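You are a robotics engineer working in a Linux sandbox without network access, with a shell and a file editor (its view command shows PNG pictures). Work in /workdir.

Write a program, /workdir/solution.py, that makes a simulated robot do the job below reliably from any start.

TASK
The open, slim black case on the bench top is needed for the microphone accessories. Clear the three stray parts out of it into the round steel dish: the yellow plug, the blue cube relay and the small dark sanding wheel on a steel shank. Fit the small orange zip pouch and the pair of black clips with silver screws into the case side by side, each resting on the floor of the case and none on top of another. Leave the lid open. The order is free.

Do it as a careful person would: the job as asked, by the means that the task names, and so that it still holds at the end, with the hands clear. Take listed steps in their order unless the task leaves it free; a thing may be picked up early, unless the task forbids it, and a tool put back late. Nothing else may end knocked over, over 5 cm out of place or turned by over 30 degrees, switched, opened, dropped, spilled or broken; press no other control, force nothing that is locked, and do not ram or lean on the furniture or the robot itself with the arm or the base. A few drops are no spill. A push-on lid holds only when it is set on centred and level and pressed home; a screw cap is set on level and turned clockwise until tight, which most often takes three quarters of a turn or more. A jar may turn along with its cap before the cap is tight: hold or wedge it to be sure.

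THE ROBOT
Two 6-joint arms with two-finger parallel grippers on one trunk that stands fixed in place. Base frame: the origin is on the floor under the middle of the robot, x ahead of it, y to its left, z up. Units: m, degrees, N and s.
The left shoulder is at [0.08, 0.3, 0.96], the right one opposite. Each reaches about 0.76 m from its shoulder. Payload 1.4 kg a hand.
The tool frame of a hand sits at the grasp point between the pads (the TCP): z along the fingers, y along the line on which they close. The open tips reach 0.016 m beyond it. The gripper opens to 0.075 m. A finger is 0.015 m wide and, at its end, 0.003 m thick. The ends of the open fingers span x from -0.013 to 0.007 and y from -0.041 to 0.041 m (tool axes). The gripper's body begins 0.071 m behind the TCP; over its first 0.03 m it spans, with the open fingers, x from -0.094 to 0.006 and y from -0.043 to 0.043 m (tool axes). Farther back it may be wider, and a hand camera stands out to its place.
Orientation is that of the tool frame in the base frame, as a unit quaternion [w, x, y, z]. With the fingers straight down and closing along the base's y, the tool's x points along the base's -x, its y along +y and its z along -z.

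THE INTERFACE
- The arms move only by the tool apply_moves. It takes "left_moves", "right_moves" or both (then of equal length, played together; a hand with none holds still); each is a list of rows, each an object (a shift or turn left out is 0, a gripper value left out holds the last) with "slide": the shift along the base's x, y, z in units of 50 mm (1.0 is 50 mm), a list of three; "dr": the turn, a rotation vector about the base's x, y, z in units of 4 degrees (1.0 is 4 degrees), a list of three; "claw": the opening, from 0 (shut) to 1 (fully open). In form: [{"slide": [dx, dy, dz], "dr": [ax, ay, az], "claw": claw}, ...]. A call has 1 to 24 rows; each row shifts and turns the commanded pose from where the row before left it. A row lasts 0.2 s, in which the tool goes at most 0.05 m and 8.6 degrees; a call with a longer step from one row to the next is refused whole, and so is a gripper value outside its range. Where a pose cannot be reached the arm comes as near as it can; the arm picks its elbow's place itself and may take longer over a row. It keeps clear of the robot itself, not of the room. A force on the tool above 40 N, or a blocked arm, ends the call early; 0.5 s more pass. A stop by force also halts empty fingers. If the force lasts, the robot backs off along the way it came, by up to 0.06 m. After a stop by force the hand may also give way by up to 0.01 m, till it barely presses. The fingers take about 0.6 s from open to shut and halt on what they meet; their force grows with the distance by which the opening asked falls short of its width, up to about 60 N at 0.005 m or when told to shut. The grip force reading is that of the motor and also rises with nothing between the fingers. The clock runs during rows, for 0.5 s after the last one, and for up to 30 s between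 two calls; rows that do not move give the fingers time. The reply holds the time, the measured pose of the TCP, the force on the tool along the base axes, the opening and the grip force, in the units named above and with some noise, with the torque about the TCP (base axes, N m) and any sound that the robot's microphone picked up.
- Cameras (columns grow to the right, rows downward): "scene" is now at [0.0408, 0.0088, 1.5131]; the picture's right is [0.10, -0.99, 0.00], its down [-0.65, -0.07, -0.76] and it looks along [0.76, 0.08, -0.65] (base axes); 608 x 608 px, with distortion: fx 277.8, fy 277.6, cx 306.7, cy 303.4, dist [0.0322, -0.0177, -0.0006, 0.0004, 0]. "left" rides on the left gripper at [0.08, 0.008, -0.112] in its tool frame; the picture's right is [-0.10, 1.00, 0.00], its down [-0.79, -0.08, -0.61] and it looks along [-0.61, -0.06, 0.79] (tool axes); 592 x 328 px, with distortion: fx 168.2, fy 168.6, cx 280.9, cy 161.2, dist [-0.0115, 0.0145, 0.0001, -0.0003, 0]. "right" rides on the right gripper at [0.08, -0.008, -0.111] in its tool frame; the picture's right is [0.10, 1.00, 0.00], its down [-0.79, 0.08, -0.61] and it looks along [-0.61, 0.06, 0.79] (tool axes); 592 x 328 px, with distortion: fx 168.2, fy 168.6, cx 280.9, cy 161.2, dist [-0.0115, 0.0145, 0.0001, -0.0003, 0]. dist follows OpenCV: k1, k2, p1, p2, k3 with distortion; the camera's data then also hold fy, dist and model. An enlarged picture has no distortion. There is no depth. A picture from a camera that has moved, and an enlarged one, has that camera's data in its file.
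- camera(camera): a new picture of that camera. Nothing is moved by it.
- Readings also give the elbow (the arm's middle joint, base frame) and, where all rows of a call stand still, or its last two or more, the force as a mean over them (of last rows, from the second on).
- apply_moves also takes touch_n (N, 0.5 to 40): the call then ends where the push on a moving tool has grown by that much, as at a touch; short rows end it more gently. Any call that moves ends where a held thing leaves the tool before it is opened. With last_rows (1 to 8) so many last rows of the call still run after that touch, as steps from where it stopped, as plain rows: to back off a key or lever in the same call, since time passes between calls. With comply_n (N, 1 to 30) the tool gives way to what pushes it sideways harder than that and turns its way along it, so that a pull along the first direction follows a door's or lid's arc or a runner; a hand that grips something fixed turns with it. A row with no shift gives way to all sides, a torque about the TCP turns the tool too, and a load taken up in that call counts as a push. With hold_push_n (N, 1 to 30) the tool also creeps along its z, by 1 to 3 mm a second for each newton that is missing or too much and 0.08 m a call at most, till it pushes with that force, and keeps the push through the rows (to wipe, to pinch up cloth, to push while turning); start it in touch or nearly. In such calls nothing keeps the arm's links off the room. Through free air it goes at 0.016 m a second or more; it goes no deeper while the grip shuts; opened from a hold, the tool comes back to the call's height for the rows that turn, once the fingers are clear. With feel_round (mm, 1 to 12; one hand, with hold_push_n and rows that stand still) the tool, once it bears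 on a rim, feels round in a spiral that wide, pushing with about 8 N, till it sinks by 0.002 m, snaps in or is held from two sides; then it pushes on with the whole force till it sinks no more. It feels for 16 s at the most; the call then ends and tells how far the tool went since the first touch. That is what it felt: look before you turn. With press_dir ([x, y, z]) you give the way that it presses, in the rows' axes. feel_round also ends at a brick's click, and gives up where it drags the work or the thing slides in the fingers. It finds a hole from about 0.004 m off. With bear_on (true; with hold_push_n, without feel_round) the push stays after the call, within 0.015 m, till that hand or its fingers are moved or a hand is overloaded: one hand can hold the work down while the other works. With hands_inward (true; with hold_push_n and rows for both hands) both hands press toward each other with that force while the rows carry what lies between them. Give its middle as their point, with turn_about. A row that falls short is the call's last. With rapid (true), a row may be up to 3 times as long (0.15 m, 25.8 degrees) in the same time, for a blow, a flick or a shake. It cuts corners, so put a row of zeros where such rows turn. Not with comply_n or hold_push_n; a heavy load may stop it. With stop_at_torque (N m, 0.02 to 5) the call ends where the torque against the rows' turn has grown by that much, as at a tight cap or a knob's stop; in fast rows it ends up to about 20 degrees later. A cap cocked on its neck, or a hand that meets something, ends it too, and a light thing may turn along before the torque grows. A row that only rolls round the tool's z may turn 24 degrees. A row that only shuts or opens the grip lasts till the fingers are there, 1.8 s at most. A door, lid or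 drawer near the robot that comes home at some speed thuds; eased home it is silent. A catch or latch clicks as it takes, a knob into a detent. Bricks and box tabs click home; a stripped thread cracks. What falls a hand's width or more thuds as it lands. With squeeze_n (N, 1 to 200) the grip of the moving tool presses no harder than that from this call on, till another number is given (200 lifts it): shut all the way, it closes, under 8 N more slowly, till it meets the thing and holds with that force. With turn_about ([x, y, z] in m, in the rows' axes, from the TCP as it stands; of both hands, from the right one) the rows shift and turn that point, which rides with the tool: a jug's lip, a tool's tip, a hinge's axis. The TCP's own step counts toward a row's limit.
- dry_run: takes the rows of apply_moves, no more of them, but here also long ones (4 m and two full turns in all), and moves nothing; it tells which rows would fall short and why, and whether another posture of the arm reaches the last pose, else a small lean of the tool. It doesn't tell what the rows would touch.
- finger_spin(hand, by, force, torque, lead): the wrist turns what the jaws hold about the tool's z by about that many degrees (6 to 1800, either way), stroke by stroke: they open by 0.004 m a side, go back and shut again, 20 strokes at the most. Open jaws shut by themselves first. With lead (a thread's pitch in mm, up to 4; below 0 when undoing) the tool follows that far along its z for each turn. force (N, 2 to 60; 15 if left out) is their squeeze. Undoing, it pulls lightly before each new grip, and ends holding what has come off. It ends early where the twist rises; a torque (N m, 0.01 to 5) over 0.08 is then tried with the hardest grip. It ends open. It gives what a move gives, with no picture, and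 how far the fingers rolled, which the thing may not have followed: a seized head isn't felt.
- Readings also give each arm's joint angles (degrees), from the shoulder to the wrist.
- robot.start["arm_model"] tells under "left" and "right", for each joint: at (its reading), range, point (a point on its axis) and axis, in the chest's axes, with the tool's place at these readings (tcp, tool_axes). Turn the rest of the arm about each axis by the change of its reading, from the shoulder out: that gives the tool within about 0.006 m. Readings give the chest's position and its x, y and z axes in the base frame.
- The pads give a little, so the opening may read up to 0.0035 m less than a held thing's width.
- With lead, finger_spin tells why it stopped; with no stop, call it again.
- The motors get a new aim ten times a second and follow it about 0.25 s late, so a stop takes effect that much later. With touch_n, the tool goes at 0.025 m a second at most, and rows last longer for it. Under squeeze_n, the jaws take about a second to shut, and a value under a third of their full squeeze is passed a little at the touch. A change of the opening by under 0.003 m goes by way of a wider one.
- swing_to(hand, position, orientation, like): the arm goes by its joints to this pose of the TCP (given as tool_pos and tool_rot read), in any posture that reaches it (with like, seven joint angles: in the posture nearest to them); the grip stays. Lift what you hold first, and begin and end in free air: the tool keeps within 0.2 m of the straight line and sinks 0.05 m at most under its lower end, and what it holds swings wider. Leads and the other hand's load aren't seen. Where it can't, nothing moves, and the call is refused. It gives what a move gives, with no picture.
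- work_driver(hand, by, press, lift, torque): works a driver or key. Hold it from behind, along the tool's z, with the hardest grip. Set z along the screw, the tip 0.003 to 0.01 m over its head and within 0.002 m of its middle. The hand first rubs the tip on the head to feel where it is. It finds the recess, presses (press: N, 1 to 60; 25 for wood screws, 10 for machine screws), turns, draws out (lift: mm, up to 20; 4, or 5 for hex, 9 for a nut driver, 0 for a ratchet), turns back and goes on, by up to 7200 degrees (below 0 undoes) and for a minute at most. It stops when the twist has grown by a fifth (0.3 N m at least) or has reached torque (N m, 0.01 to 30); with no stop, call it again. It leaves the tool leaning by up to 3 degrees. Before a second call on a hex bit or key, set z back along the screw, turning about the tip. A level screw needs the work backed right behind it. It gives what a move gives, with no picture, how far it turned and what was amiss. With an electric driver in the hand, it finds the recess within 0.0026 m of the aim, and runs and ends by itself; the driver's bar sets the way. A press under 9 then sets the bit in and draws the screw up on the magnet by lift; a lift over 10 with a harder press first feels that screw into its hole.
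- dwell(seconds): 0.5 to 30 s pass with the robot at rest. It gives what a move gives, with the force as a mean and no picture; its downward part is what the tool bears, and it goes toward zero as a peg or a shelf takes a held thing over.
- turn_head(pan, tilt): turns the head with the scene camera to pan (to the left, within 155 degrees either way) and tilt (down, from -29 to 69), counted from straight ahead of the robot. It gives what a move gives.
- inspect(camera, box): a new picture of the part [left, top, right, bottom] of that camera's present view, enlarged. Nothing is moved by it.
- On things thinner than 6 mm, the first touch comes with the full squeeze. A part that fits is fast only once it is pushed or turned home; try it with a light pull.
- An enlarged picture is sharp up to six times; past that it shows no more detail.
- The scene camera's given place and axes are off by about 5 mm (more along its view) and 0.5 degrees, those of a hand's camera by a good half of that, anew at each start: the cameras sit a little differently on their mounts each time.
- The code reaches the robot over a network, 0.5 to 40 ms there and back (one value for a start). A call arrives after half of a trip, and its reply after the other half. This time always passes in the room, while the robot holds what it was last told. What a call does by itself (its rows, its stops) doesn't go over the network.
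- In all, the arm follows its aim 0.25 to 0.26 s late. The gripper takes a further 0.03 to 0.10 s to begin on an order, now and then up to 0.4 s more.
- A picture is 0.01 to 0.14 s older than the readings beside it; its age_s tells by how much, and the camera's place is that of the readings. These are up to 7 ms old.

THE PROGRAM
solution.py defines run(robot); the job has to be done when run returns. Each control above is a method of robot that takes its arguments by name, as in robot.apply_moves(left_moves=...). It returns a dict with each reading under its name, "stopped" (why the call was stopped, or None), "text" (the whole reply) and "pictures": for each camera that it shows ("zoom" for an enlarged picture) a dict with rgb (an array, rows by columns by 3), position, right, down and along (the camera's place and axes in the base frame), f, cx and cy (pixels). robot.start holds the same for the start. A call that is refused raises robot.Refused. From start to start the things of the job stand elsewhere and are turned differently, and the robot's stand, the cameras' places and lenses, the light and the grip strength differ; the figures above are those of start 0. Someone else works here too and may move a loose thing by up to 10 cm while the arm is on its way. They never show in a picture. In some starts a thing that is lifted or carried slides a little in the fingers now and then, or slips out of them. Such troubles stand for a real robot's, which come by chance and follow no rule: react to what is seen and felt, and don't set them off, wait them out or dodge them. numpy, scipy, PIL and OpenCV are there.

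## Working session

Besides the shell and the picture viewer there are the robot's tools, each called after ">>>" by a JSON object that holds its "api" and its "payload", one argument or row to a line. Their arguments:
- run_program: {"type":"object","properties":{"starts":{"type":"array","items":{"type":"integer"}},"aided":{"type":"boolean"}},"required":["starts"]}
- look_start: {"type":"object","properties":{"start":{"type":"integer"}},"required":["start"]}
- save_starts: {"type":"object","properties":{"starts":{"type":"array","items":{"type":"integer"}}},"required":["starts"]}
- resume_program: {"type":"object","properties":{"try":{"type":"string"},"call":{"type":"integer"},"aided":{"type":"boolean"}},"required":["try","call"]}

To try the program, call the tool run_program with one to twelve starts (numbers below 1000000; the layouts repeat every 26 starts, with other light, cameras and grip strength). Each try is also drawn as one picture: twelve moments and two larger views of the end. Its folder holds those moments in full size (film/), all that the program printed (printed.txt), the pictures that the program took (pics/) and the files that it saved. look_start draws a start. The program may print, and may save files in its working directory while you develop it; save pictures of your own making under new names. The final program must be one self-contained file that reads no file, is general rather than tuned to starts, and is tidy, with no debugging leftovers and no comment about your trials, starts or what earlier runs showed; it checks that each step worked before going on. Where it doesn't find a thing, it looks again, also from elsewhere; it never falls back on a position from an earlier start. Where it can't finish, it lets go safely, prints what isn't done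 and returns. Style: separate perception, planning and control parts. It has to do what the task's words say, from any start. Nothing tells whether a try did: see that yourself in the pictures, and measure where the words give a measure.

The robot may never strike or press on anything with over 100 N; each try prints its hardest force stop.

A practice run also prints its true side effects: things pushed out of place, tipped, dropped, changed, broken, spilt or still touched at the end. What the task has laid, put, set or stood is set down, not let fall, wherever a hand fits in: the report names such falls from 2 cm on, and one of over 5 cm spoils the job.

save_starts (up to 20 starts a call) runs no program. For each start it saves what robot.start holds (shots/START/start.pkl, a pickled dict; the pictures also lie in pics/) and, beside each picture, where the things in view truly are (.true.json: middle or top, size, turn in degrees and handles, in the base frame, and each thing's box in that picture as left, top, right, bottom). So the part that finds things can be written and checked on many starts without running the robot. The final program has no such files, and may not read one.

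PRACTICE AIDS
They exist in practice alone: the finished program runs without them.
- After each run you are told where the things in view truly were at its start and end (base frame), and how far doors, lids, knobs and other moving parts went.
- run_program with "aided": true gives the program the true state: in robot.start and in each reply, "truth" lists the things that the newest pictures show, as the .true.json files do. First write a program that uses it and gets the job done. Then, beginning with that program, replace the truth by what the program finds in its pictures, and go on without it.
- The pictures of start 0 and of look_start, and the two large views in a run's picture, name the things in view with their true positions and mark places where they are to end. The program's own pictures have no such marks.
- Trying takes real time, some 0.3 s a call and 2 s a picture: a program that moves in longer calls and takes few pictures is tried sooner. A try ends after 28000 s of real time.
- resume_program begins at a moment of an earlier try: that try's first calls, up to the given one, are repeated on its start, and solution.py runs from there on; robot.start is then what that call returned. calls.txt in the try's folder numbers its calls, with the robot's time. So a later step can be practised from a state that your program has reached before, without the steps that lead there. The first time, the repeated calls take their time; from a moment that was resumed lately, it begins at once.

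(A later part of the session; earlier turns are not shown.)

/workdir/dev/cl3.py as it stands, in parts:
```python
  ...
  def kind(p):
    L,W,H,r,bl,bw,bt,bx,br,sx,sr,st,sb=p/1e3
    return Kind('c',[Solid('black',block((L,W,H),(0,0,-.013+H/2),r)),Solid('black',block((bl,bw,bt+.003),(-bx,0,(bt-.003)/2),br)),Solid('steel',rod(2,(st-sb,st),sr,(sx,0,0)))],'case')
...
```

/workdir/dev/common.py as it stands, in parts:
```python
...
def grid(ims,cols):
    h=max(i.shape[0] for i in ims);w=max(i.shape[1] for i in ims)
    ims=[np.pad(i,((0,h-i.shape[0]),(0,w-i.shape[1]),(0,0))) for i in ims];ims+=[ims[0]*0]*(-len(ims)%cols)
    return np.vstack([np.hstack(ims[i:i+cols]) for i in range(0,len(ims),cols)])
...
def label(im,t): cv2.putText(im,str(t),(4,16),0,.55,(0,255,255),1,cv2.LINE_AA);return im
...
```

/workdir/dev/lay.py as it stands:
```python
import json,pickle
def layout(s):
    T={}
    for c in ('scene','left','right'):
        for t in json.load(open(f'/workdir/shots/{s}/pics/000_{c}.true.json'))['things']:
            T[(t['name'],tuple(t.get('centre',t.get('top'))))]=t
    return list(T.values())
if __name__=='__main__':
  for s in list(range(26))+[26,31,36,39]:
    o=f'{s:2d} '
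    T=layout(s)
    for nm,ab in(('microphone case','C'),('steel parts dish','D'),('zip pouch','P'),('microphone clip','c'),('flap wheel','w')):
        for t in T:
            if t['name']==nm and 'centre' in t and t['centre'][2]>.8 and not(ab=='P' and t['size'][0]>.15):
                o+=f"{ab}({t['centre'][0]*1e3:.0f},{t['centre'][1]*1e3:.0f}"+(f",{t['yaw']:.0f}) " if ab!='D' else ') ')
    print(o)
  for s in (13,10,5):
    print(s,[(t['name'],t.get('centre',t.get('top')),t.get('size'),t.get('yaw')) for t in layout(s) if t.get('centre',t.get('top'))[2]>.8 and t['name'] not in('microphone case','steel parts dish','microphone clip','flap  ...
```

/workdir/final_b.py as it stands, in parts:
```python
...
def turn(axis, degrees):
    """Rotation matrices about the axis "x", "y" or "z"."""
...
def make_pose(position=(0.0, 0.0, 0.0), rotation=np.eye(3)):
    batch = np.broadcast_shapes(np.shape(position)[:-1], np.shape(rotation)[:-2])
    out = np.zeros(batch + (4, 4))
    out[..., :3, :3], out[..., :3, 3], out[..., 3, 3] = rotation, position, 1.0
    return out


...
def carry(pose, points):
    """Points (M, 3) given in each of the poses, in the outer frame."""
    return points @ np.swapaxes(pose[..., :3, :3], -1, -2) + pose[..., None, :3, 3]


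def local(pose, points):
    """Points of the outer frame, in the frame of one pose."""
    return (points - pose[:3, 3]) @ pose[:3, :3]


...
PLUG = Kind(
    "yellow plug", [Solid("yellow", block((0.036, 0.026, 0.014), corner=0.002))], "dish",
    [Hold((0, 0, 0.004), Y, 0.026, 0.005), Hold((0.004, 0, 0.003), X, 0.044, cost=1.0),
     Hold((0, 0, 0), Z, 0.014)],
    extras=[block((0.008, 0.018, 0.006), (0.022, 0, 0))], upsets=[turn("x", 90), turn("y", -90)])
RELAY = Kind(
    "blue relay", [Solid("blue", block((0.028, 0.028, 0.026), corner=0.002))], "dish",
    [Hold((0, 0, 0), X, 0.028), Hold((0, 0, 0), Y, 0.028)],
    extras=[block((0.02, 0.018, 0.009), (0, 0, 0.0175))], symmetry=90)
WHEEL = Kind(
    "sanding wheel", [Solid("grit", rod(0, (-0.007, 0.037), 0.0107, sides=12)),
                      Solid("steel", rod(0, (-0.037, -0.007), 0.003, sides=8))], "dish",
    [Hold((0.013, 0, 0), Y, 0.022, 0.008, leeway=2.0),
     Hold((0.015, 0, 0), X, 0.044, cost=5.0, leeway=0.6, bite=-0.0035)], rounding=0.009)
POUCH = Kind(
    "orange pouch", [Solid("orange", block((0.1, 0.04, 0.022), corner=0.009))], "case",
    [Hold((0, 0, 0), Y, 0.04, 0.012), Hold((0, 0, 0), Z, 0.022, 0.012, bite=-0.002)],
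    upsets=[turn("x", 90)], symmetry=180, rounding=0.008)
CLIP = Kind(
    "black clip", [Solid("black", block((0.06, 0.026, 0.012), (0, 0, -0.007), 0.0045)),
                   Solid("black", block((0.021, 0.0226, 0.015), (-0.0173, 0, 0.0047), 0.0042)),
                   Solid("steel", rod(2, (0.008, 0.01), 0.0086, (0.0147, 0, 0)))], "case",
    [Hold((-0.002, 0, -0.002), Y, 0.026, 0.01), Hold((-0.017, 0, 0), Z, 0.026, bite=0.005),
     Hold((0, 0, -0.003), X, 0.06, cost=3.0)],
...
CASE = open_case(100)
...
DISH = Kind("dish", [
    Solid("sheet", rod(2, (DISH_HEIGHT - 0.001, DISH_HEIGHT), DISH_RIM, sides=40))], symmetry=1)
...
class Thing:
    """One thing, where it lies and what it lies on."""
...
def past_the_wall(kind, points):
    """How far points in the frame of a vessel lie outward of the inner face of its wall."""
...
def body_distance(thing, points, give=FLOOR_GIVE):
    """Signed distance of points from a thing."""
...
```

```bash
cd /workdir/dev && cat > judge.py <<'E'
from common import *
# start: wheel dish relay plug pouch case clip clip, each x y z yaw
ims=[]
for line in sys.stdin:
    run,*v=line.split();v=np.array(v,float).reshape(8,4)
    W,D,R,P,Z,C,A,B=T=[Thing(k,make_pose((x/1e3,y/1e3,0 if k in(DISH,CASE) else z/1e3-.84),turn('z',a))) for k,(x,y,z,a) in zip((WHEEL,DISH,RELAY,PLUG,POUCH,CASE,CLIP,CLIP),v)]
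    ins=lambda t,V:-past_the_wall(V.kind,local(V.pose,carry(t.pose,t.kind.corners))).max()*1e3
    gap=min(body_distance(a,carry(b.pose,b.kind.skin)).min() for a,b in itertools.permutations((Z,A,B),2))*1e3
    print(run,'mm inside dish wall',[round(ins(t,D)) for t in(W,R,P)],'inside case wall',[round(ins(t,C)) for t in(Z,A,B)],'least gap',round(gap),'off floor',v[[0,2,3,4,6,7],2]-[864,867,861,865,867,867])
    fs=sorted(glob.glob(f'/workdir/runs/{run}/film/*.png'));im=cv2.imread(fs[-1]);ims.append(label(cv2.resize(im[70:230,70:310],None,fx=2,fy=2,interpolation=cv2.INTER_CUBIC),run))
cv2.imwrite('/workdir/v/a.png',grid(ims,4))
E
python3 judge.py <<'E'
024_start2613 645 -11 864 -1 628 -13 861 -7 592 -4 867 -28 637 21 861 -58 740 221 865 -12 684 234 854 -8 650 260 867 169 644 218 867 -10
024_start2605 607 -189 864 -124 570 -178 861 -36 582 -162 867 128 545 -191 861 162 676 16 865 -89 658 81 854 93 649 97 867 17 628 155 867 -81
024_start2620 578 -182 864 -172 574 -152 861 -6 559 -135 867 149 608 -148 861 179 639 125 865 -85 641 192 854 100 614 284 867 -169 613 225 867 -76
024_start2624 631 -190 864 39 609 -166 861 132 587 -147 867 -72 624 -139 861 16 747 136 865 2 691 148 854 2 655 170 867 -178 645 124 867 6
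024_start2603 513 18 864 75 513 -4 861 177 547 -4 867 -127 504 -39 861 173 661 315 865 -126 654 247 854 -94 646 154 867 -16 650 205 867 -4
024_start2608 569 -193 864 -139 546 -169 861 175 573 -152 867 -128 520 -174 861 -129 666 145 865 114 666 201 854 -91 657 228 867 -1 663 289 867 0
024_start2622 510 -16 864 -120 539 -19 861 50 540 -14 867 -106 573 -30 861 -108 665 211 865 118 665 249 854 -91 673 343 867 -173 673 301 867 11
E
cmp ../solution.py ../final_b.py && echo same
```

```text
024_start2613 mm inside dish wall [7, 8, 6] inside case wall [18, 18, 18] least gap 14 off floor [0. 0. 0. 0. 0. 0.]
024_start2605 mm inside dish wall [1, 24, 8] inside case wall [10, 14, 12] least gap 18 off floor [0. 0. 0. 0. 0. 0.]
024_start2620 mm inside dish wall [8, 21, 8] inside case wall [10, 13, 17] least gap 15 off floor [0. 0. 0. 0. 0. 0.]
024_start2624 mm inside dish wall [5, 14, 5] inside case wall [20, 17, 16] least gap 14 off floor [0. 0. 0. 0. 0. 0.]
024_start2603 mm inside dish wall [2, 9, 8] inside case wall [8, 15, 22] least gap 20 off floor [0. 0. 0. 0. 0. 0.]
024_start2608 mm inside dish wall [7, 12, 9] inside case wall [16, 14, 19] least gap 18 off floor [0. 0. 0. 0. 0. 0.]
024_start2622 mm inside dish wall [2, 39, 11] inside case wall [14, 15, 15] least gap 14 off floor [0. 0. 0. 0. 0. 0.]
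same
```

View /workdir/v/a.png

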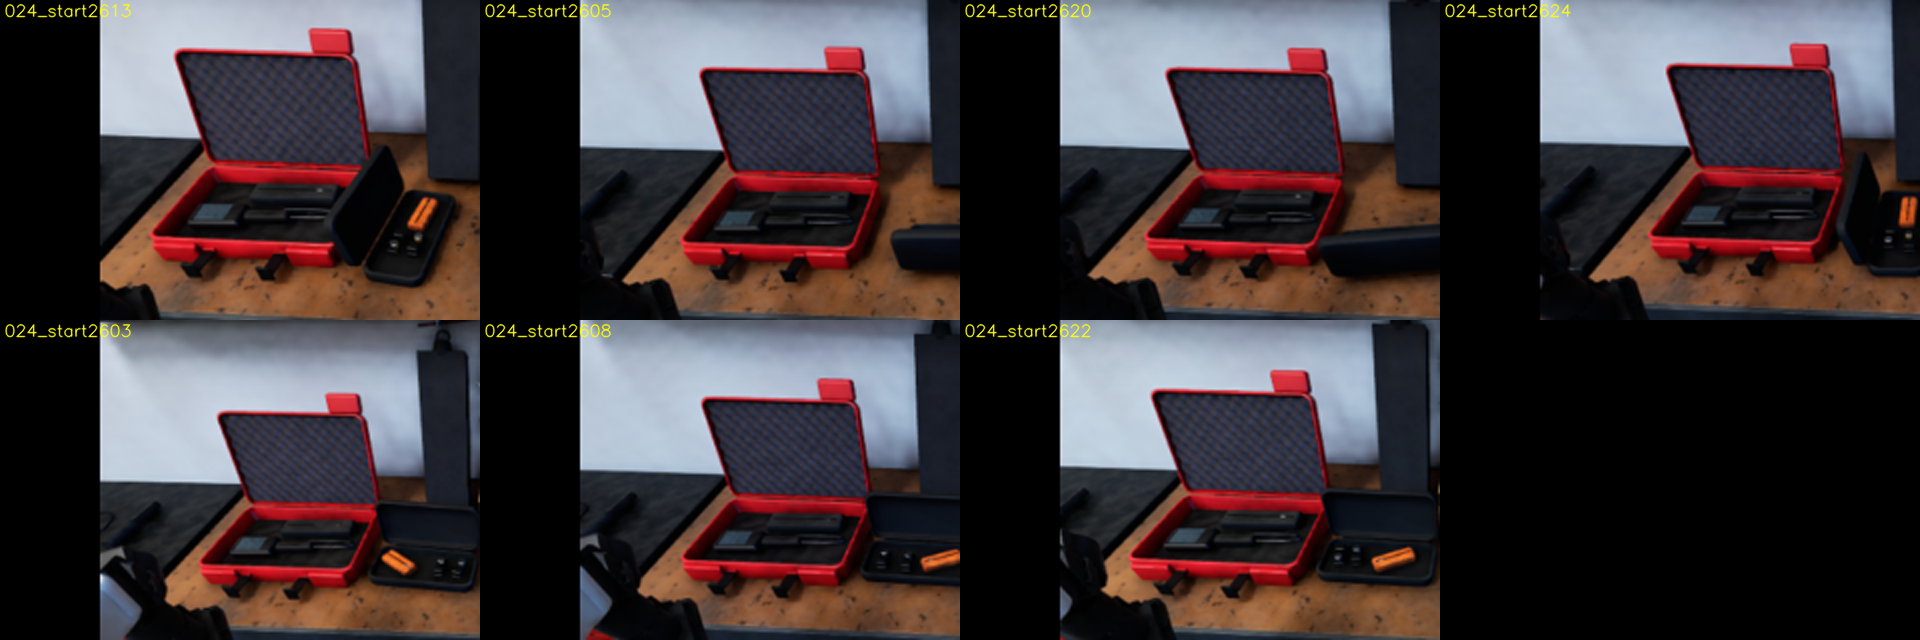

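```bash
cd /workdir; cmp solution.py final_b.py && echo same; wc -l solution.py; free -m; cat dev/judge.py; ls runs | tail -12
```

```text
same
2580 solution.py
               total        used        free      shared  buff/cache   available
Mem:            3984         378        3427          13         417        3606
Swap:              0           0           0
from common import *
# start: wheel dish relay plug pouch case clip clip, each x y z yaw
ims=[]
for line in sys.stdin:
    run,*v=line.split();v=np.array(v,float).reshape(8,4)
    W,D,R,P,Z,C,A,B=T=[Thing(k,make_pose((x/1e3,y/1e3,0 if k in(DISH,CASE) else z/1e3-.84),turn('z',a))) for k,(x,y,z,a) in zip((WHEEL,DISH,RELAY,PLUG,POUCH,CASE,CLIP,CLIP),v)]
    ins=lambda t,V:-past_the_wall(V.kind,local(V.pose,carry(t.pose,t.kind.corners))).max()*1e3
    gap=min(body_distance(a,carry(b.pose,b.kind.skin)).min() for a,b in itertools.permutations((Z,A,B),2))*1e3
    print(run,'mm inside dish wall',[round(ins(t,D)) for t in(W,R,P)],'inside case wall',[round(ins(t,C)) for t in(Z,A,B)],'least gap',round(gap),'off floor',v[[0,2,3,4,6,7],2]-[864,867,861,865,867,867])
    fs=sorted(glob.glob(f'/workdir/runs/{run}/film/*.png'));im=cv2.imread(fs[-1]);ims.append(label(cv2.resize(im[70:230,70:310],None,fx=2,fy=2,interpolation=cv2.INTER_CUBIC),run))
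cv2.imwrite('/workdir/v/a.png',grid(ims,4))
020_start6
020_start8
021_start12
022_start12
023_start4
024_start2603
024_start2605
024_start2608
024_start2613
024_start2620
024_start2622
024_start2624
```

>>> {"api": "run_program", "payload": {
  "starts": [2604,2606,2612,2616,2610,2615,2625]
}}

```text
start 2604: the program ran to its end; ended at 300 s after 188 calls; force stops 0; side effects: none; picture: runs/025_start2604/film.png
truly, at the start (base frame, m): flap wheel middle [0.64, 0.123, 0.865], turned -90.0 degrees; steel parts dish middle [0.606, -0.058, 0.861], turned 7.0 degrees; relay middle [0.64, 0.19, 0.867], turned -90.0 degrees; power connector middle [0.64, 0.245, 0.861], turned -90.0 degrees; zip pouch middle [0.542, 0.323, 0.851], turned 97.0 degrees; microphone case top [0.665, 0.2, 0.854], turned -91.0 degrees; microphone clip middle [0.503, 0.082, 0.853], turned -176.0 degrees; microphone clip middle [0.493, 0.22, 0.853], turned -153.0 degrees; borescope case right catch middle [0.553, 0.488, 0.873], turned to -0.0 degrees (shut 0.0, open 85.0); microphone case middle [0.665, 0.2, 0.855], turned -91.0 degrees; tool case middle [0.589, -0.505, 0.655], turned -88.0 degrees; borescope case left catch middle [0.553, 0.632, 0.873], turned to -0.0 degrees (shut 0.0, open 85.0); microphone case lid middle [0.755, 0.198, 0.929], turned to 100.0 degrees (shut 0.0, open 100.0); parts box middle [0.59, -0.12, 0.615], turned -92.0 degrees; tool case middle [0.589, -0.505, 0.615], turned -89.0 degrees; zip pouch middle [0.6, -0.305, 0.54], turned -90.0 degrees
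truly, at the end (base frame, m): flap wheel middle [0.646, -0.068, 0.864], turned -117.0 degrees; steel parts dish middle [0.606, -0.058, 0.861], turned 8.0 degrees; relay middle [0.573, -0.052, 0.867], turned -112.0 degrees; power connector middle [0.609, -0.059, 0.861], turned -107.0 degrees; zip pouch middle [0.673, 0.261, 0.865], turned 92.0 degrees; microphone case top [0.665, 0.2, 0.854], turned -91.0 degrees; microphone clip middle [0.676, 0.179, 0.867], turned -174.0 degrees; microphone clip middle [0.661, 0.107, 0.867], turned 168.0 degrees; borescope case right catch middle [0.553, 0.488, 0.873], turned to -0.0 degrees (shut 0.0, open 85.0); borescope case left catch middle [0.553, 0.632, 0.873], turned to -0.0 degrees (shut 0.0, open 85.0)
truly, parts that move: borescope case right catch turns from 0 (shut) to 85 (open) degrees: -0 at the start, -0 to -0 on the way, -0 at the end; borescope case left catch turns from 0 (shut) to 85 (open) degrees: -0 at the start, -0 to -0 on the way, -0 at the end; microphone case lid turns from 0 (shut) to 100 (open) degrees: 100 at the start, 100 to 100 on the way, 100 at the end; borescope case lid turns from 0 (shut) to 108 (open) degrees: 108 at the start, 108 to 108 on the way, 108 at the end
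The job is done.

start 2606: the program ran to its end; ended at 295 s after 185 calls; force stops 0; side effects: none; picture: runs/025_start2606/film.png
truly, at the start (base frame, m): flap wheel middle [0.64, 0.173, 0.865], turned -90.0 degrees; steel parts dish middle [0.593, -0.043, 0.861], turned 134.0 degrees; relay middle [0.64, 0.24, 0.867], turned -90.0 degrees; power connector middle [0.64, 0.295, 0.861], turned -90.0 degrees; zip pouch middle [0.516, 0.374, 0.851], turned 43.0 degrees; microphone case top [0.665, 0.25, 0.854], turned -91.0 degrees; microphone clip middle [0.553, 0.126, 0.853], turned 15.0 degrees; microphone clip middle [0.54, 0.21, 0.853], turned -1.0 degrees; microphone case middle [0.665, 0.25, 0.855], turned -91.0 degrees; borescope case right catch middle [0.553, 0.538, 0.873], turned to -0.0 degrees (shut 0.0, open 85.0); tool case middle [0.589, -0.455, 0.655], turned -88.0 degrees; microphone case lid middle [0.755, 0.248, 0.929], turned to 100.0 degrees (shut 0.0, open 100.0); tool case middle [0.589, -0.455, 0.615], turned -89.0 degrees; tool case middle [0.589, -0.455, 0.575], turned -90.0 degrees; zip pouch middle [0.6, -0.255, 0.54], turned -90.0 degrees; parts box middle [0.59, -0.07, 0.615], turned -92.0 degrees
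truly, at the end (base frame, m): flap wheel middle [0.625, -0.061, 0.864], turned -137.0 degrees; steel parts dish middle [0.593, -0.043, 0.861], turned 134.0 degrees; relay middle [0.563, -0.026, 0.867], turned -119.0 degrees; power connector middle [0.599, -0.04, 0.861], turned -122.0 degrees; zip pouch middle [0.667, 0.204, 0.865], turned -67.0 degrees; microphone case top [0.665, 0.25, 0.854], turned -91.0 degrees; microphone clip middle [0.672, 0.334, 0.867], turned -9.0 degrees; microphone clip middle [0.676, 0.286, 0.867], turned -3.0 degrees; borescope case right catch middle [0.553, 0.538, 0.873], turned to -0.0 degrees (shut 0.0, open 85.0); borescope case left catch middle [0.553, 0.682, 0.873], turned to -0.0 degrees (shut 0.0, open 85.0)
truly, parts that move: borescope case right catch turns from 0 (shut) to 85 (open) degrees: -0 at the start, -0 to -0 on the way, -0 at the end; microphone case lid turns from 0 (shut) to 100 (open) degrees: 100 at the start, 99.8 to 100 on the way, 99.9 at the end; borescope case left catch turns from 0 (shut) to 85 (open) degrees: -0 at the start, -0 to -0 on the way, -0 at the end; borescope case lid turns from 0 (shut) to 108 (open) degrees: 108 at the start, 108 to 108 on the way, 108 at the end
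The job is done.

start 2612: the program ran to its end; ended at 355 s after 214 calls; force stops 0; side effects: none; picture: runs/025_start2612/film.png
truly, at the start (base frame, m): flap wheel middle [0.64, 0.173, 0.865], turned -90.0 degrees; steel parts dish middle [0.608, -0.101, 0.861], turned 11.0 degrees; relay middle [0.64, 0.24, 0.867], turned -90.0 degrees; power connector middle [0.64, 0.295, 0.861], turned -90.0 degrees; zip pouch middle [0.5, 0.362, 0.851], turned 93.0 degrees; microphone case top [0.665, 0.25, 0.854], turned -91.0 degrees; microphone clip middle [0.492, 0.157, 0.853], turned -12.0 degrees; microphone clip middle [0.468, 0.233, 0.853], turned -88.0 degrees; microphone case middle [0.665, 0.25, 0.855], turned -91.0 degrees; borescope case right catch middle [0.553, 0.538, 0.873], turned to -0.0 degrees (shut 0.0, open 85.0); tool case middle [0.589, -0.455, 0.655], turned -88.0 degrees; microphone case lid middle [0.755, 0.248, 0.929], turned to 100.0 degrees (shut 0.0, open 100.0); tool case middle [0.589, -0.455, 0.615], turned -89.0 degrees; tool case middle [0.589, -0.455, 0.575], turned -90.0 degrees; zip pouch middle [0.6, -0.255, 0.54], turned -90.0 degrees; parts box middle [0.59, -0.07, 0.615], turned -92.0 degrees
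truly, at the end (base frame, m): flap wheel middle [0.6, -0.129, 0.864], turned -176.0 degrees; steel parts dish middle [0.608, -0.101, 0.861], turned 11.0 degrees; relay middle [0.59, -0.075, 0.867], turned -126.0 degrees; power connector middle [0.629, -0.093, 0.861], turned -134.0 degrees; zip pouch middle [0.67, 0.303, 0.865], turned 71.0 degrees; microphone case top [0.665, 0.249, 0.854], turned -91.0 degrees; microphone clip middle [0.661, 0.219, 0.867], turned -7.0 degrees; microphone clip middle [0.659, 0.173, 0.867], turned -6.0 degrees; borescope case right catch middle [0.553, 0.538, 0.873], turned to -0.0 degrees (shut 0.0, open 85.0); borescope case left catch middle [0.553, 0.682, 0.873], turned to -0.0 degrees (shut 0.0, open 85.0)
truly, parts that move: borescope case right catch turns from 0 (shut) to 85 (open) degrees: -0 at the start, -0 to -0 on the way, -0 at the end; microphone case lid turns from 0 (shut) to 100 (open) degrees: 100 at the start, 100 to 100 on the way, 100 at the end; borescope case left catch turns from 0 (shut) to 85 (open) degrees: -0 at the start, -0 to -0 on the way, -0 at the end; borescope case lid turns from 0 (shut) to 108 (open) degrees: 108 at the start, 108 to 108 on the way, 108 at the end
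The job is done.

start 2616: the program ran to its end; ended at 384 s after 239 calls; force stops 0; side effects: none; picture: runs/025_start2616/film.png
truly, at the start (base frame, m): flap wheel middle [0.64, 0.123, 0.865], turned -90.0 degrees; steel parts dish middle [0.591, -0.076, 0.861], turned -61.0 degrees; relay middle [0.64, 0.19, 0.867], turned -90.0 degrees; power connector middle [0.64, 0.245, 0.861], turned -90.0 degrees; zip pouch middle [0.502, 0.328, 0.851], turned 87.0 degrees; microphone case top [0.665, 0.2, 0.854], turned -91.0 degrees; microphone clip middle [0.492, 0.097, 0.853], turned 60.0 degrees; microphone clip middle [0.521, 0.183, 0.853], turned -21.0 degrees; borescope case right catch middle [0.553, 0.488, 0.873], turned to -0.0 degrees (shut 0.0, open 85.0); microphone case middle [0.665, 0.2, 0.855], turned -91.0 degrees; tool case middle [0.589, -0.505, 0.655], turned -88.0 degrees; borescope case left catch middle [0.553, 0.632, 0.873], turned to -0.0 degrees (shut 0.0, open 85.0); microphone case lid middle [0.755, 0.198, 0.929], turned to 100.0 degrees (shut 0.0, open 100.0); parts box middle [0.59, -0.12, 0.615], turned -92.0 degrees; tool case middle [0.589, -0.505, 0.615], turned -89.0 degrees; zip pouch middle [0.6, -0.305, 0.54], turned -90.0 degrees
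truly, at the end (base frame, m): flap wheel middle [0.631, -0.089, 0.864], turned 81.0 degrees; steel parts dish middle [0.591, -0.076, 0.861], turned -61.0 degrees; relay middle [0.552, -0.061, 0.868], turned -109.0 degrees; power connector middle [0.585, -0.07, 0.861], turned -108.0 degrees; zip pouch middle [0.669, 0.159, 0.865], turned -72.0 degrees; microphone case top [0.665, 0.2, 0.854], turned -91.0 degrees; microphone clip middle [0.686, 0.29, 0.867], turned -174.0 degrees; microphone clip middle [0.663, 0.239, 0.867], turned 5.0 degrees; borescope case right catch middle [0.553, 0.488, 0.873], turned to -0.0 degrees (shut 0.0, open 85.0); borescope case left catch middle [0.553, 0.632, 0.873], turned to -0.0 degrees (shut 0.0, open 85.0)
truly, parts that move: borescope case right catch turns from 0 (shut) to 85 (open) degrees: -0 at the start, -0 to -0 on the way, -0 at the end; borescope case left catch turns from 0 (shut) to 85 (open) degrees: -0 at the start, -0 to -0 on the way, -0 at the end; microphone case lid turns from 0 (shut) to 100 (open) degrees: 100 at the start, 100 to 100 on the way, 100 at the end; borescope case lid turns from 0 (shut) to 108 (open) degrees: 108 at the start, 108 to 108 on the way, 108 at the end
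The job is done.

start 2610: the program ran to its end; ended at 738 s after 349 calls; force stops 0; side effects: none; picture: runs/025_start2610/film.png
truly, at the start (base frame, m): steel parts dish middle [0.616, -0.104, 0.861], turned 104.0 degrees; power connector middle [0.667, 0.165, 0.861], turned 99.0 degrees; zip pouch middle [0.487, 0.33, 0.851], turned -112.0 degrees; microphone clip middle [0.489, 0.097, 0.853], turned 162.0 degrees; microphone clip middle [0.481, 0.175, 0.853], turned -74.0 degrees; microphone case lid middle [0.546, 0.194, 0.929], turned to 100.0 degrees (shut 0.0, open 100.0); borescope case right catch middle [0.553, 0.488, 0.873], turned to -0.0 degrees (shut 0.0, open 85.0); microphone case middle [0.635, 0.206, 0.855], turned 98.0 degrees; tool case middle [0.589, -0.505, 0.655], turned -88.0 degrees; borescope case left catch middle [0.553, 0.632, 0.873], turned to -0.0 degrees (shut 0.0, open 85.0); parts box middle [0.59, -0.12, 0.615], turned -92.0 degrees; tool case middle [0.589, -0.505, 0.615], turned -89.0 degrees; zip pouch middle [0.6, -0.305, 0.54], turned -90.0 degrees; borescope case middle [0.718, 0.56, 0.867], turned -90.0 degrees; tool case middle [0.589, -0.505, 0.575], turned -90.0 degrees; borescope middle [0.708, 0.562, 0.868], turned -87.0 degrees
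truly, at the end (base frame, m): flap wheel middle [0.639, -0.124, 0.864], turned 33.0 degrees; steel parts dish middle [0.616, -0.104, 0.861], turned 104.0 degrees; relay middle [0.585, -0.121, 0.867], turned 158.0 degrees; power connector middle [0.591, -0.073, 0.861], turned 138.0 degrees; zip pouch middle [0.644, 0.141, 0.865], turned -77.0 degrees; microphone case top [0.625, 0.202, 0.854], turned 98.0 degrees; microphone clip middle [0.614, 0.216, 0.867], turned -4.0 degrees; microphone clip middle [0.595, 0.275, 0.867], turned -86.0 degrees; borescope case right catch middle [0.553, 0.488, 0.873], turned to -0.0 degrees (shut 0.0, open 85.0); borescope case left catch middle [0.553, 0.632, 0.873], turned to -0.0 degrees (shut 0.0, open 85.0); microphone case lid middle [0.535, 0.189, 0.929], turned to 100.0 degrees (shut 0.0, open 100.0)
truly, parts that move: microphone case lid turns from 0 (shut) to 100 (open) degrees: 100 at the start, 99 to 100 on the way, 100 at the end; borescope case right catch turns from 0 (shut) to 85 (open) degrees: -0 at the start, -0 to -0 on the way, -0 at the end; borescope case left catch turns from 0 (shut) to 85 (open) degrees: -0 at the start, -0 to -0 on the way, -0 at the end; borescope case lid turns from 0 (shut) to 108 (open) degrees: 108 at the start, 108 to 108 on the way, 108 at the end
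The job is done.

start 2615: the program ran to its end; ended at 1159 s after 460 calls; force stops 0; side effects: none; picture: runs/025_start2615/film.png
truly, at the start (base frame, m): flap wheel middle [0.679, 0.244, 0.865], turned 80.0 degrees; steel parts dish middle [0.637, -0.103, 0.861], turned 14.0 degrees; relay middle [0.667, 0.178, 0.867], turned 80.0 degrees; power connector middle [0.658, 0.123, 0.861], turned 80.0 degrees; zip pouch middle [0.505, 0.302, 0.851], turned -104.0 degrees; microphone case top [0.641, 0.172, 0.854], turned 79.0 degrees; microphone clip middle [0.496, 0.08, 0.853], turned -156.0 degrees; microphone clip middle [0.481, 0.188, 0.853], turned 131.0 degrees; microphone case lid middle [0.552, 0.189, 0.929], turned to 100.0 degrees (shut 0.0, open 100.0); borescope case right catch middle [0.553, 0.488, 0.873], turned to -0.0 degrees (shut 0.0, open 85.0); microphone case middle [0.641, 0.172, 0.855], turned 79.0 degrees; tool case middle [0.589, -0.505, 0.655], turned -88.0 degrees; borescope case left catch middle [0.553, 0.632, 0.873], turned to -0.0 degrees (shut 0.0, open 85.0); parts box middle [0.59, -0.12, 0.615], turned -92.0 degrees; tool case middle [0.589, -0.505, 0.615], turned -89.0 degrees; zip pouch middle [0.6, -0.305, 0.54], turned -90.0 degrees
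truly, at the end (base frame, m): flap wheel middle [0.637, -0.125, 0.864], turned -36.0 degrees; steel parts dish middle [0.637, -0.103, 0.861], turned 14.0 degrees; relay middle [0.619, -0.085, 0.867], turned -24.0 degrees; power connector middle [0.671, 0.121, 0.861], turned 78.0 degrees; zip pouch middle [0.653, 0.231, 0.865], turned -105.0 degrees; microphone case top [0.641, 0.168, 0.854], turned 80.0 degrees; microphone clip middle [0.61, 0.08, 0.867], turned -12.0 degrees; microphone clip middle [0.624, 0.141, 0.867], turned -92.0 degrees; borescope case right catch middle [0.553, 0.488, 0.873], turned to -0.0 degrees (shut 0.0, open 85.0); borescope case left catch middle [0.553, 0.632, 0.873], turned to -0.0 degrees (shut 0.0, open 85.0); microphone case lid middle [0.553, 0.184, 0.929], turned to 100.0 degrees (shut 0.0, open 100.0); tool case middle [0.589, -0.505, 0.655], turned -88.0 degrees
truly, parts that move: microphone case lid turns from 0 (shut) to 100 (open) degrees: 100 at the start, 96.5 to 100 on the way, 100 at the end; borescope case right catch turns from 0 (shut) to 85 (open) degrees: -0 at the start, -0 to -0 on the way, -0 at the end; borescope case left catch turns from 0 (shut) to 85 (open) degrees: -0 at the start, -0 to -0 on the way, -0 at the end; borescope case lid turns from 0 (shut) to 108 (open) degrees: 108 at the start, 108 to 108 on the way, 108 at the end
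Not done: the yellow plug does not lie on the floor of the dish.

start 2625: the program ran to its end; ended at 625 s after 338 calls; force stops 0; side effects: none; picture: runs/025_start2625/film.png
truly, at the start (base frame, m): flap wheel middle [0.774, 0.134, 0.865], turned 2.0 degrees; steel parts dish middle [0.537, -0.159, 0.861], turned -168.0 degrees; relay middle [0.707, 0.131, 0.867], turned 2.0 degrees; power connector middle [0.652, 0.129, 0.861], turned 2.0 degrees; zip pouch middle [0.518, 0.314, 0.851], turned 50.0 degrees; microphone case top [0.696, 0.156, 0.854], turned 1.0 degrees; microphone clip middle [0.496, 0.068, 0.853], turned -25.0 degrees; microphone clip middle [0.495, 0.219, 0.853], turned 24.0 degrees; borescope case right catch middle [0.553, 0.488, 0.873], turned to -0.0 degrees (shut 0.0, open 85.0); microphone case lid middle [0.694, 0.246, 0.929], turned to 100.0 degrees (shut 0.0, open 100.0); microphone case middle [0.696, 0.156, 0.855], turned 1.0 degrees; tool case middle [0.589, -0.505, 0.655], turned -88.0 degrees; borescope case left catch middle [0.553, 0.632, 0.873], turned to -0.0 degrees (shut 0.0, open 85.0); parts box middle [0.59, -0.12, 0.615], turned -92.0 degrees; tool case middle [0.589, -0.505, 0.615], turned -89.0 degrees; zip pouch middle [0.6, -0.305, 0.54], turned -90.0 degrees
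truly, at the end (base frame, m): flap wheel middle [0.506, -0.167, 0.864], turned -46.0 degrees; steel parts dish middle [0.537, -0.159, 0.861], turned -168.0 degrees; relay middle [0.551, -0.141, 0.867], turned -29.0 degrees; power connector middle [0.56, -0.191, 0.861], turned 33.0 degrees; zip pouch middle [0.723, 0.152, 0.865], turned -12.0 degrees; microphone case top [0.683, 0.167, 0.854], turned -11.0 degrees; microphone clip middle [0.61, 0.206, 0.867], turned -7.0 degrees; microphone clip middle [0.618, 0.158, 0.867], turned -12.0 degrees; borescope case right catch middle [0.553, 0.488, 0.873], turned to -0.0 degrees (shut 0.0, open 85.0); borescope case left catch middle [0.553, 0.632, 0.873], turned to -0.0 degrees (shut 0.0, open 85.0)
truly, parts that move: borescope case right catch turns from 0 (shut) to 85 (open) degrees: -0 at the start, -0 to -0 on the way, -0 at the end; microphone case lid turns from 0 (shut) to 100 (open) degrees: 100 at the start, 100 to 100 on the way, 100 at the end; borescope case left catch turns from 0 (shut) to 85 (open) degrees: -0 at the start, -0 to -0 on the way, -0 at the end; borescope case lid turns from 0 (shut) to 108 (open) degrees: 108 at the start, 108 to 108 on the way, 108 at the end
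The job is done.
```

```bash
cd /workdir/dev; sed -i 's/im\[70:230,70:310\]/im[70:260,70:400]/' judge.py; python3 judge.py <<E
025_start2604 646 -68 864 -117 606 -58 861 8 573 -52 867 -112 609 -59 861 -107 673 261 865 92 665 200 854 -91 676 179 867 -174 661 107 867 168
025_start2606 625 -61 864 -137 593 -43 861 134 563 -26 867 -119 599 -40 861 -122 667 204 865 -67 665 250 854 -91 672 334 867 -9 676 286 867 -3
025_start2612 600 -129 864 -176 608 -101 861 11 590 -75 867 -126 629 -93 861 -134 670 303 865 71 665 249 854 -91 661 219 867 -7 659 173 867 -6
025_start2616 631 -89 864 81 591 -76 861 -61 552 -61 868 -109 585 -70 861 -108 669 159 865 -72 665 200 854 -91 686 290 867 -174 663 239 867 5
025_start2610 639 -124 864 33 616 -104 861 104 585 -121 867 158 591 -73 861 138 644 141 865 -77 625 202 854 98 614 216 867 -4 595 275 867 -86
025_start2625 506 -167 864 -46 537 -159 861 -168 551 -141 867 -29 560 -191 861 33 723 152 865 -12 683 167 854 -11 610 206 867 -7 618 158 867 -12
E
cd ..; cat runs/025_start2615/printed.txt; ls runs/025_start2615 runs/025_start2615/pics | head -150; cut -c1-220 runs/025_start2615/calls.txt | head -20
```

```text
025_start2604 mm inside dish wall [1, 11, 34] inside case wall [14, 11, 15] least gap 19 off floor [0. 0. 0. 0. 0. 0.]
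025_start2606 mm inside dish wall [3, 12, 34] inside case wall [15, 17, 13] least gap 18 off floor [0. 0. 0. 0. 0. 0.]
025_start2612 mm inside dish wall [3, 13, 18] inside case wall [18, 19, 18] least gap 20 off floor [0. 0. 0. 0. 0. 0.]
025_start2616 mm inside dish wall [2, 5, 33] inside case wall [16, 3, 20] least gap 16 off floor [0. 1. 0. 0. 0. 0.]
025_start2610 mm inside dish wall [3, 8, -5] inside case wall [12, 13, 19] least gap 9 off floor [0. 0. 0. 0. 0. 0.]
025_start2625 mm inside dish wall [3, 22, 6] inside case wall [26, 14, 19] least gap 19 off floor [0. 0. 0. 0. 0. 0.]
Not done: the yellow plug does not lie on the floor of the dish.
runs/025_start2615:
calls.txt
film
film.png
pics
printed.txt
solution.py

runs/025_start2615/pics:
000_left.json
000_left.png
000_right.json
000_right.png
000_scene.json
000_scene.png
005_zoom.json
005_zoom.png
006_zoom.json
006_zoom.png
007_zoom.json
007_zoom.png
009_zoom.json
009_zoom.png
012_zoom.json
012_zoom.png
014_zoom.json
014_zoom.png
017_zoom.json
017_zoom.png
019_left.json
019_left.png
022_left.json
022_left.png
024_left.json
024_left.png
027_left.json
027_left.png
031_left.json
031_left.png
032_zoom.json
032_zoom.png
034_zoom.json
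034_zoom.png
045_left.json
045_left.png
046_zoom.json
046_zoom.png
047_zoom.json
047_zoom.png
059_zoom.json
059_zoom.png
060_zoom.json
060_zoom.png
065_left.json
065_left.png
066_zoom.json
066_zoom.png
067_zoom.json
067_zoom.png
078_left.json
078_left.png
079_zoom.json
079_zoom.png
080_zoom.json
080_zoom.png
091_zoom.json
091_zoom.png
092_zoom.json
092_zoom.png
097_left.json
097_left.png
098_zoom.json
098_zoom.png
099_zoom.json
099_zoom.png
106_left.json
106_left.png
107_zoom.json
107_zoom.png
108_zoom.json
108_zoom.png
118_zoom.json
118_zoom.png
119_zoom.json
119_zoom.png
122_zoom.json
122_zoom.png
124_zoom.json
124_zoom.png
126_zoom.json
126_zoom.png
128_right.json
128_right.png
130_right.json
130_right.png
133_right.json
133_right.png
135_right.json
135_right.png
139_right.json
139_right.png
140_zoom.json
140_zoom.png
141_zoom.json
141_zoom.png
151_right.json
151_right.png
152_zoom.json
152_zoom.png
153_zoom.json
153_zoom.png
161_zoom.json
161_zoom.png
162_zoom.json
162_zoom.png
168_right.json
168_right.png
169_zoom.json
169_zoom.png
170_zoom.json
170_zoom.png
183_zoom.json
183_zoom.png
184_zoom.json
184_zoom.png
190_right.json
190_right.png
191_zoom.json
191_zoom.png
192_zoom.json
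192_zoom.png
204_zoom.json
204_zoom.png
205_zoom.json
205_zoom.png
209_left.json
209_left.png
210_zoom.json
210_zoom.png
211_zoom.json
211_zoom.png
222_zoom.json
222_zoom.png
223_zoom.json
223_zoom.png
229_left.json
229_left.png
230_zoom.json
230_zoom.png
231_zoom.json
1 1.1 s turn_head
2 4.0 s apply_moves
3 7.0 s apply_moves
4 7.0 s inspect
5 7.0 s inspect
6 28.1 s inspect
7 28.1 s inspect
8 61.6 s apply_moves
9 61.6 s inspect
10 65.2 s apply_moves
11 65.2 s inspect
12 67.2 s apply_moves
13 67.2 s inspect
14 70.2 s apply_moves
15 70.2 s camera
16 74.0 s apply_moves
17 74.0 s camera
18 76.4 s apply_moves
19 76.4 s camera
20 80.5 s apply_moves
```

View /workdir/runs/025_start2615/film.png

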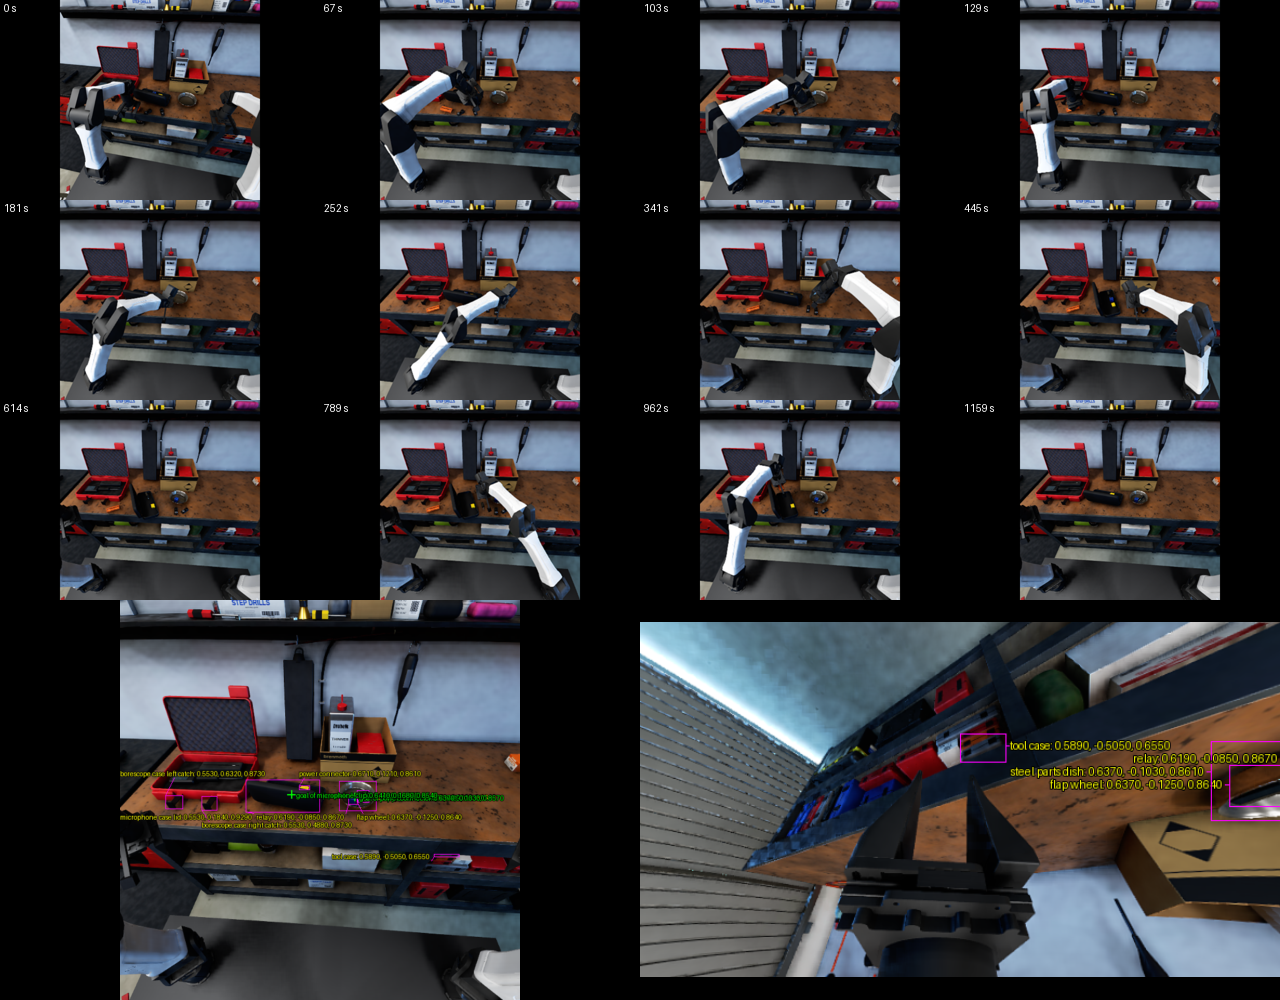

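```bash
cd /workdir; ls src dev; cat build.py; cat n.sh; wc -l src/*
```

```text
dev:
_all.py
case1.py
case2.py
chk.py
chk2.py
cl1.py
cl2.py
cl3.py
common.py
crop1.py
det1.py
drop.py
drop2.py
e.py
e50.py
e51.py
e52.py
ed.py
ex2.py
ex3.py
ex4.py
feas.py
fitcam.py
fitshape.py
fp.py
fp2.py
fric.py
fz.py
fz2.py
fz3.py
gp1.py
grip.py
grip2.py
hook.py
join.py
judge.py
kin0.py
l1.py
l2.py
l3.py
l4.py
l5.py
l6.py
lay.py
lint.py
loc.pkl
loc1.py
lost.py
lost0.py
mc1.py
mix.py
par.sh
pen1.py
plan1.py
plan2.py
plan_all.txt
q1.py
q2.py
q3.py
q4.py
q5.py
q6.py
q7.py
q8.py
q9.py
r36.py
r37.py
r38.py
r39.py
reg0.py
reg1.py
res.py
sc
sc1.py
sc2.py
sc3.py
sc4.py
shape0.py
st1.py
surv1.py
t.py
tip.py
truecam.pkl
w1.py
w2.py
w3.py
w4.py

src:
10_base.py
20_shapes.py
25_arm.py
30_view.py
40_find.py
45_scene.py
47_fallen.py
50_locate.py
60_room.py
70_plan.py
75_steps.py
80_control.py
90_job.py
import glob,sys
s=''.join(open(f).read() for f in sorted(glob.glob('/workdir/src/*.py')))
if 'final' in sys.argv: s=''.join(l for l in s.splitlines(True) if not l.rstrip().endswith('#dev'))
else: s+=open('/workdir/dev/hook.py').read()+''.join(open(f).read() for f in sys.argv[1:])
compile(s,'solution.py','exec');open('/workdir/solution.py','w').write(s);print(len(s.splitlines()),'lines')
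#!/bin/bash
# n.sh RUN [pattern]
grep -v "settle\|fix\|opening\|clear\|SCENE MISSING\|nearer" /workdir/runs/$1/notes.txt | grep "${2:-.}" | sed 's/MISSING [a-z]* /?/g' | cut -c1-${3:-200}
   118 src/10_base.py
   238 src/20_shapes.py
    99 src/25_arm.py
   193 src/30_view.py
   148 src/40_find.py
   256 src/45_scene.py
    95 src/47_fallen.py
   158 src/50_locate.py
   149 src/60_room.py
   331 src/70_plan.py
   278 src/75_steps.py
   205 src/80_control.py
   332 src/90_job.py
  2600 total
```

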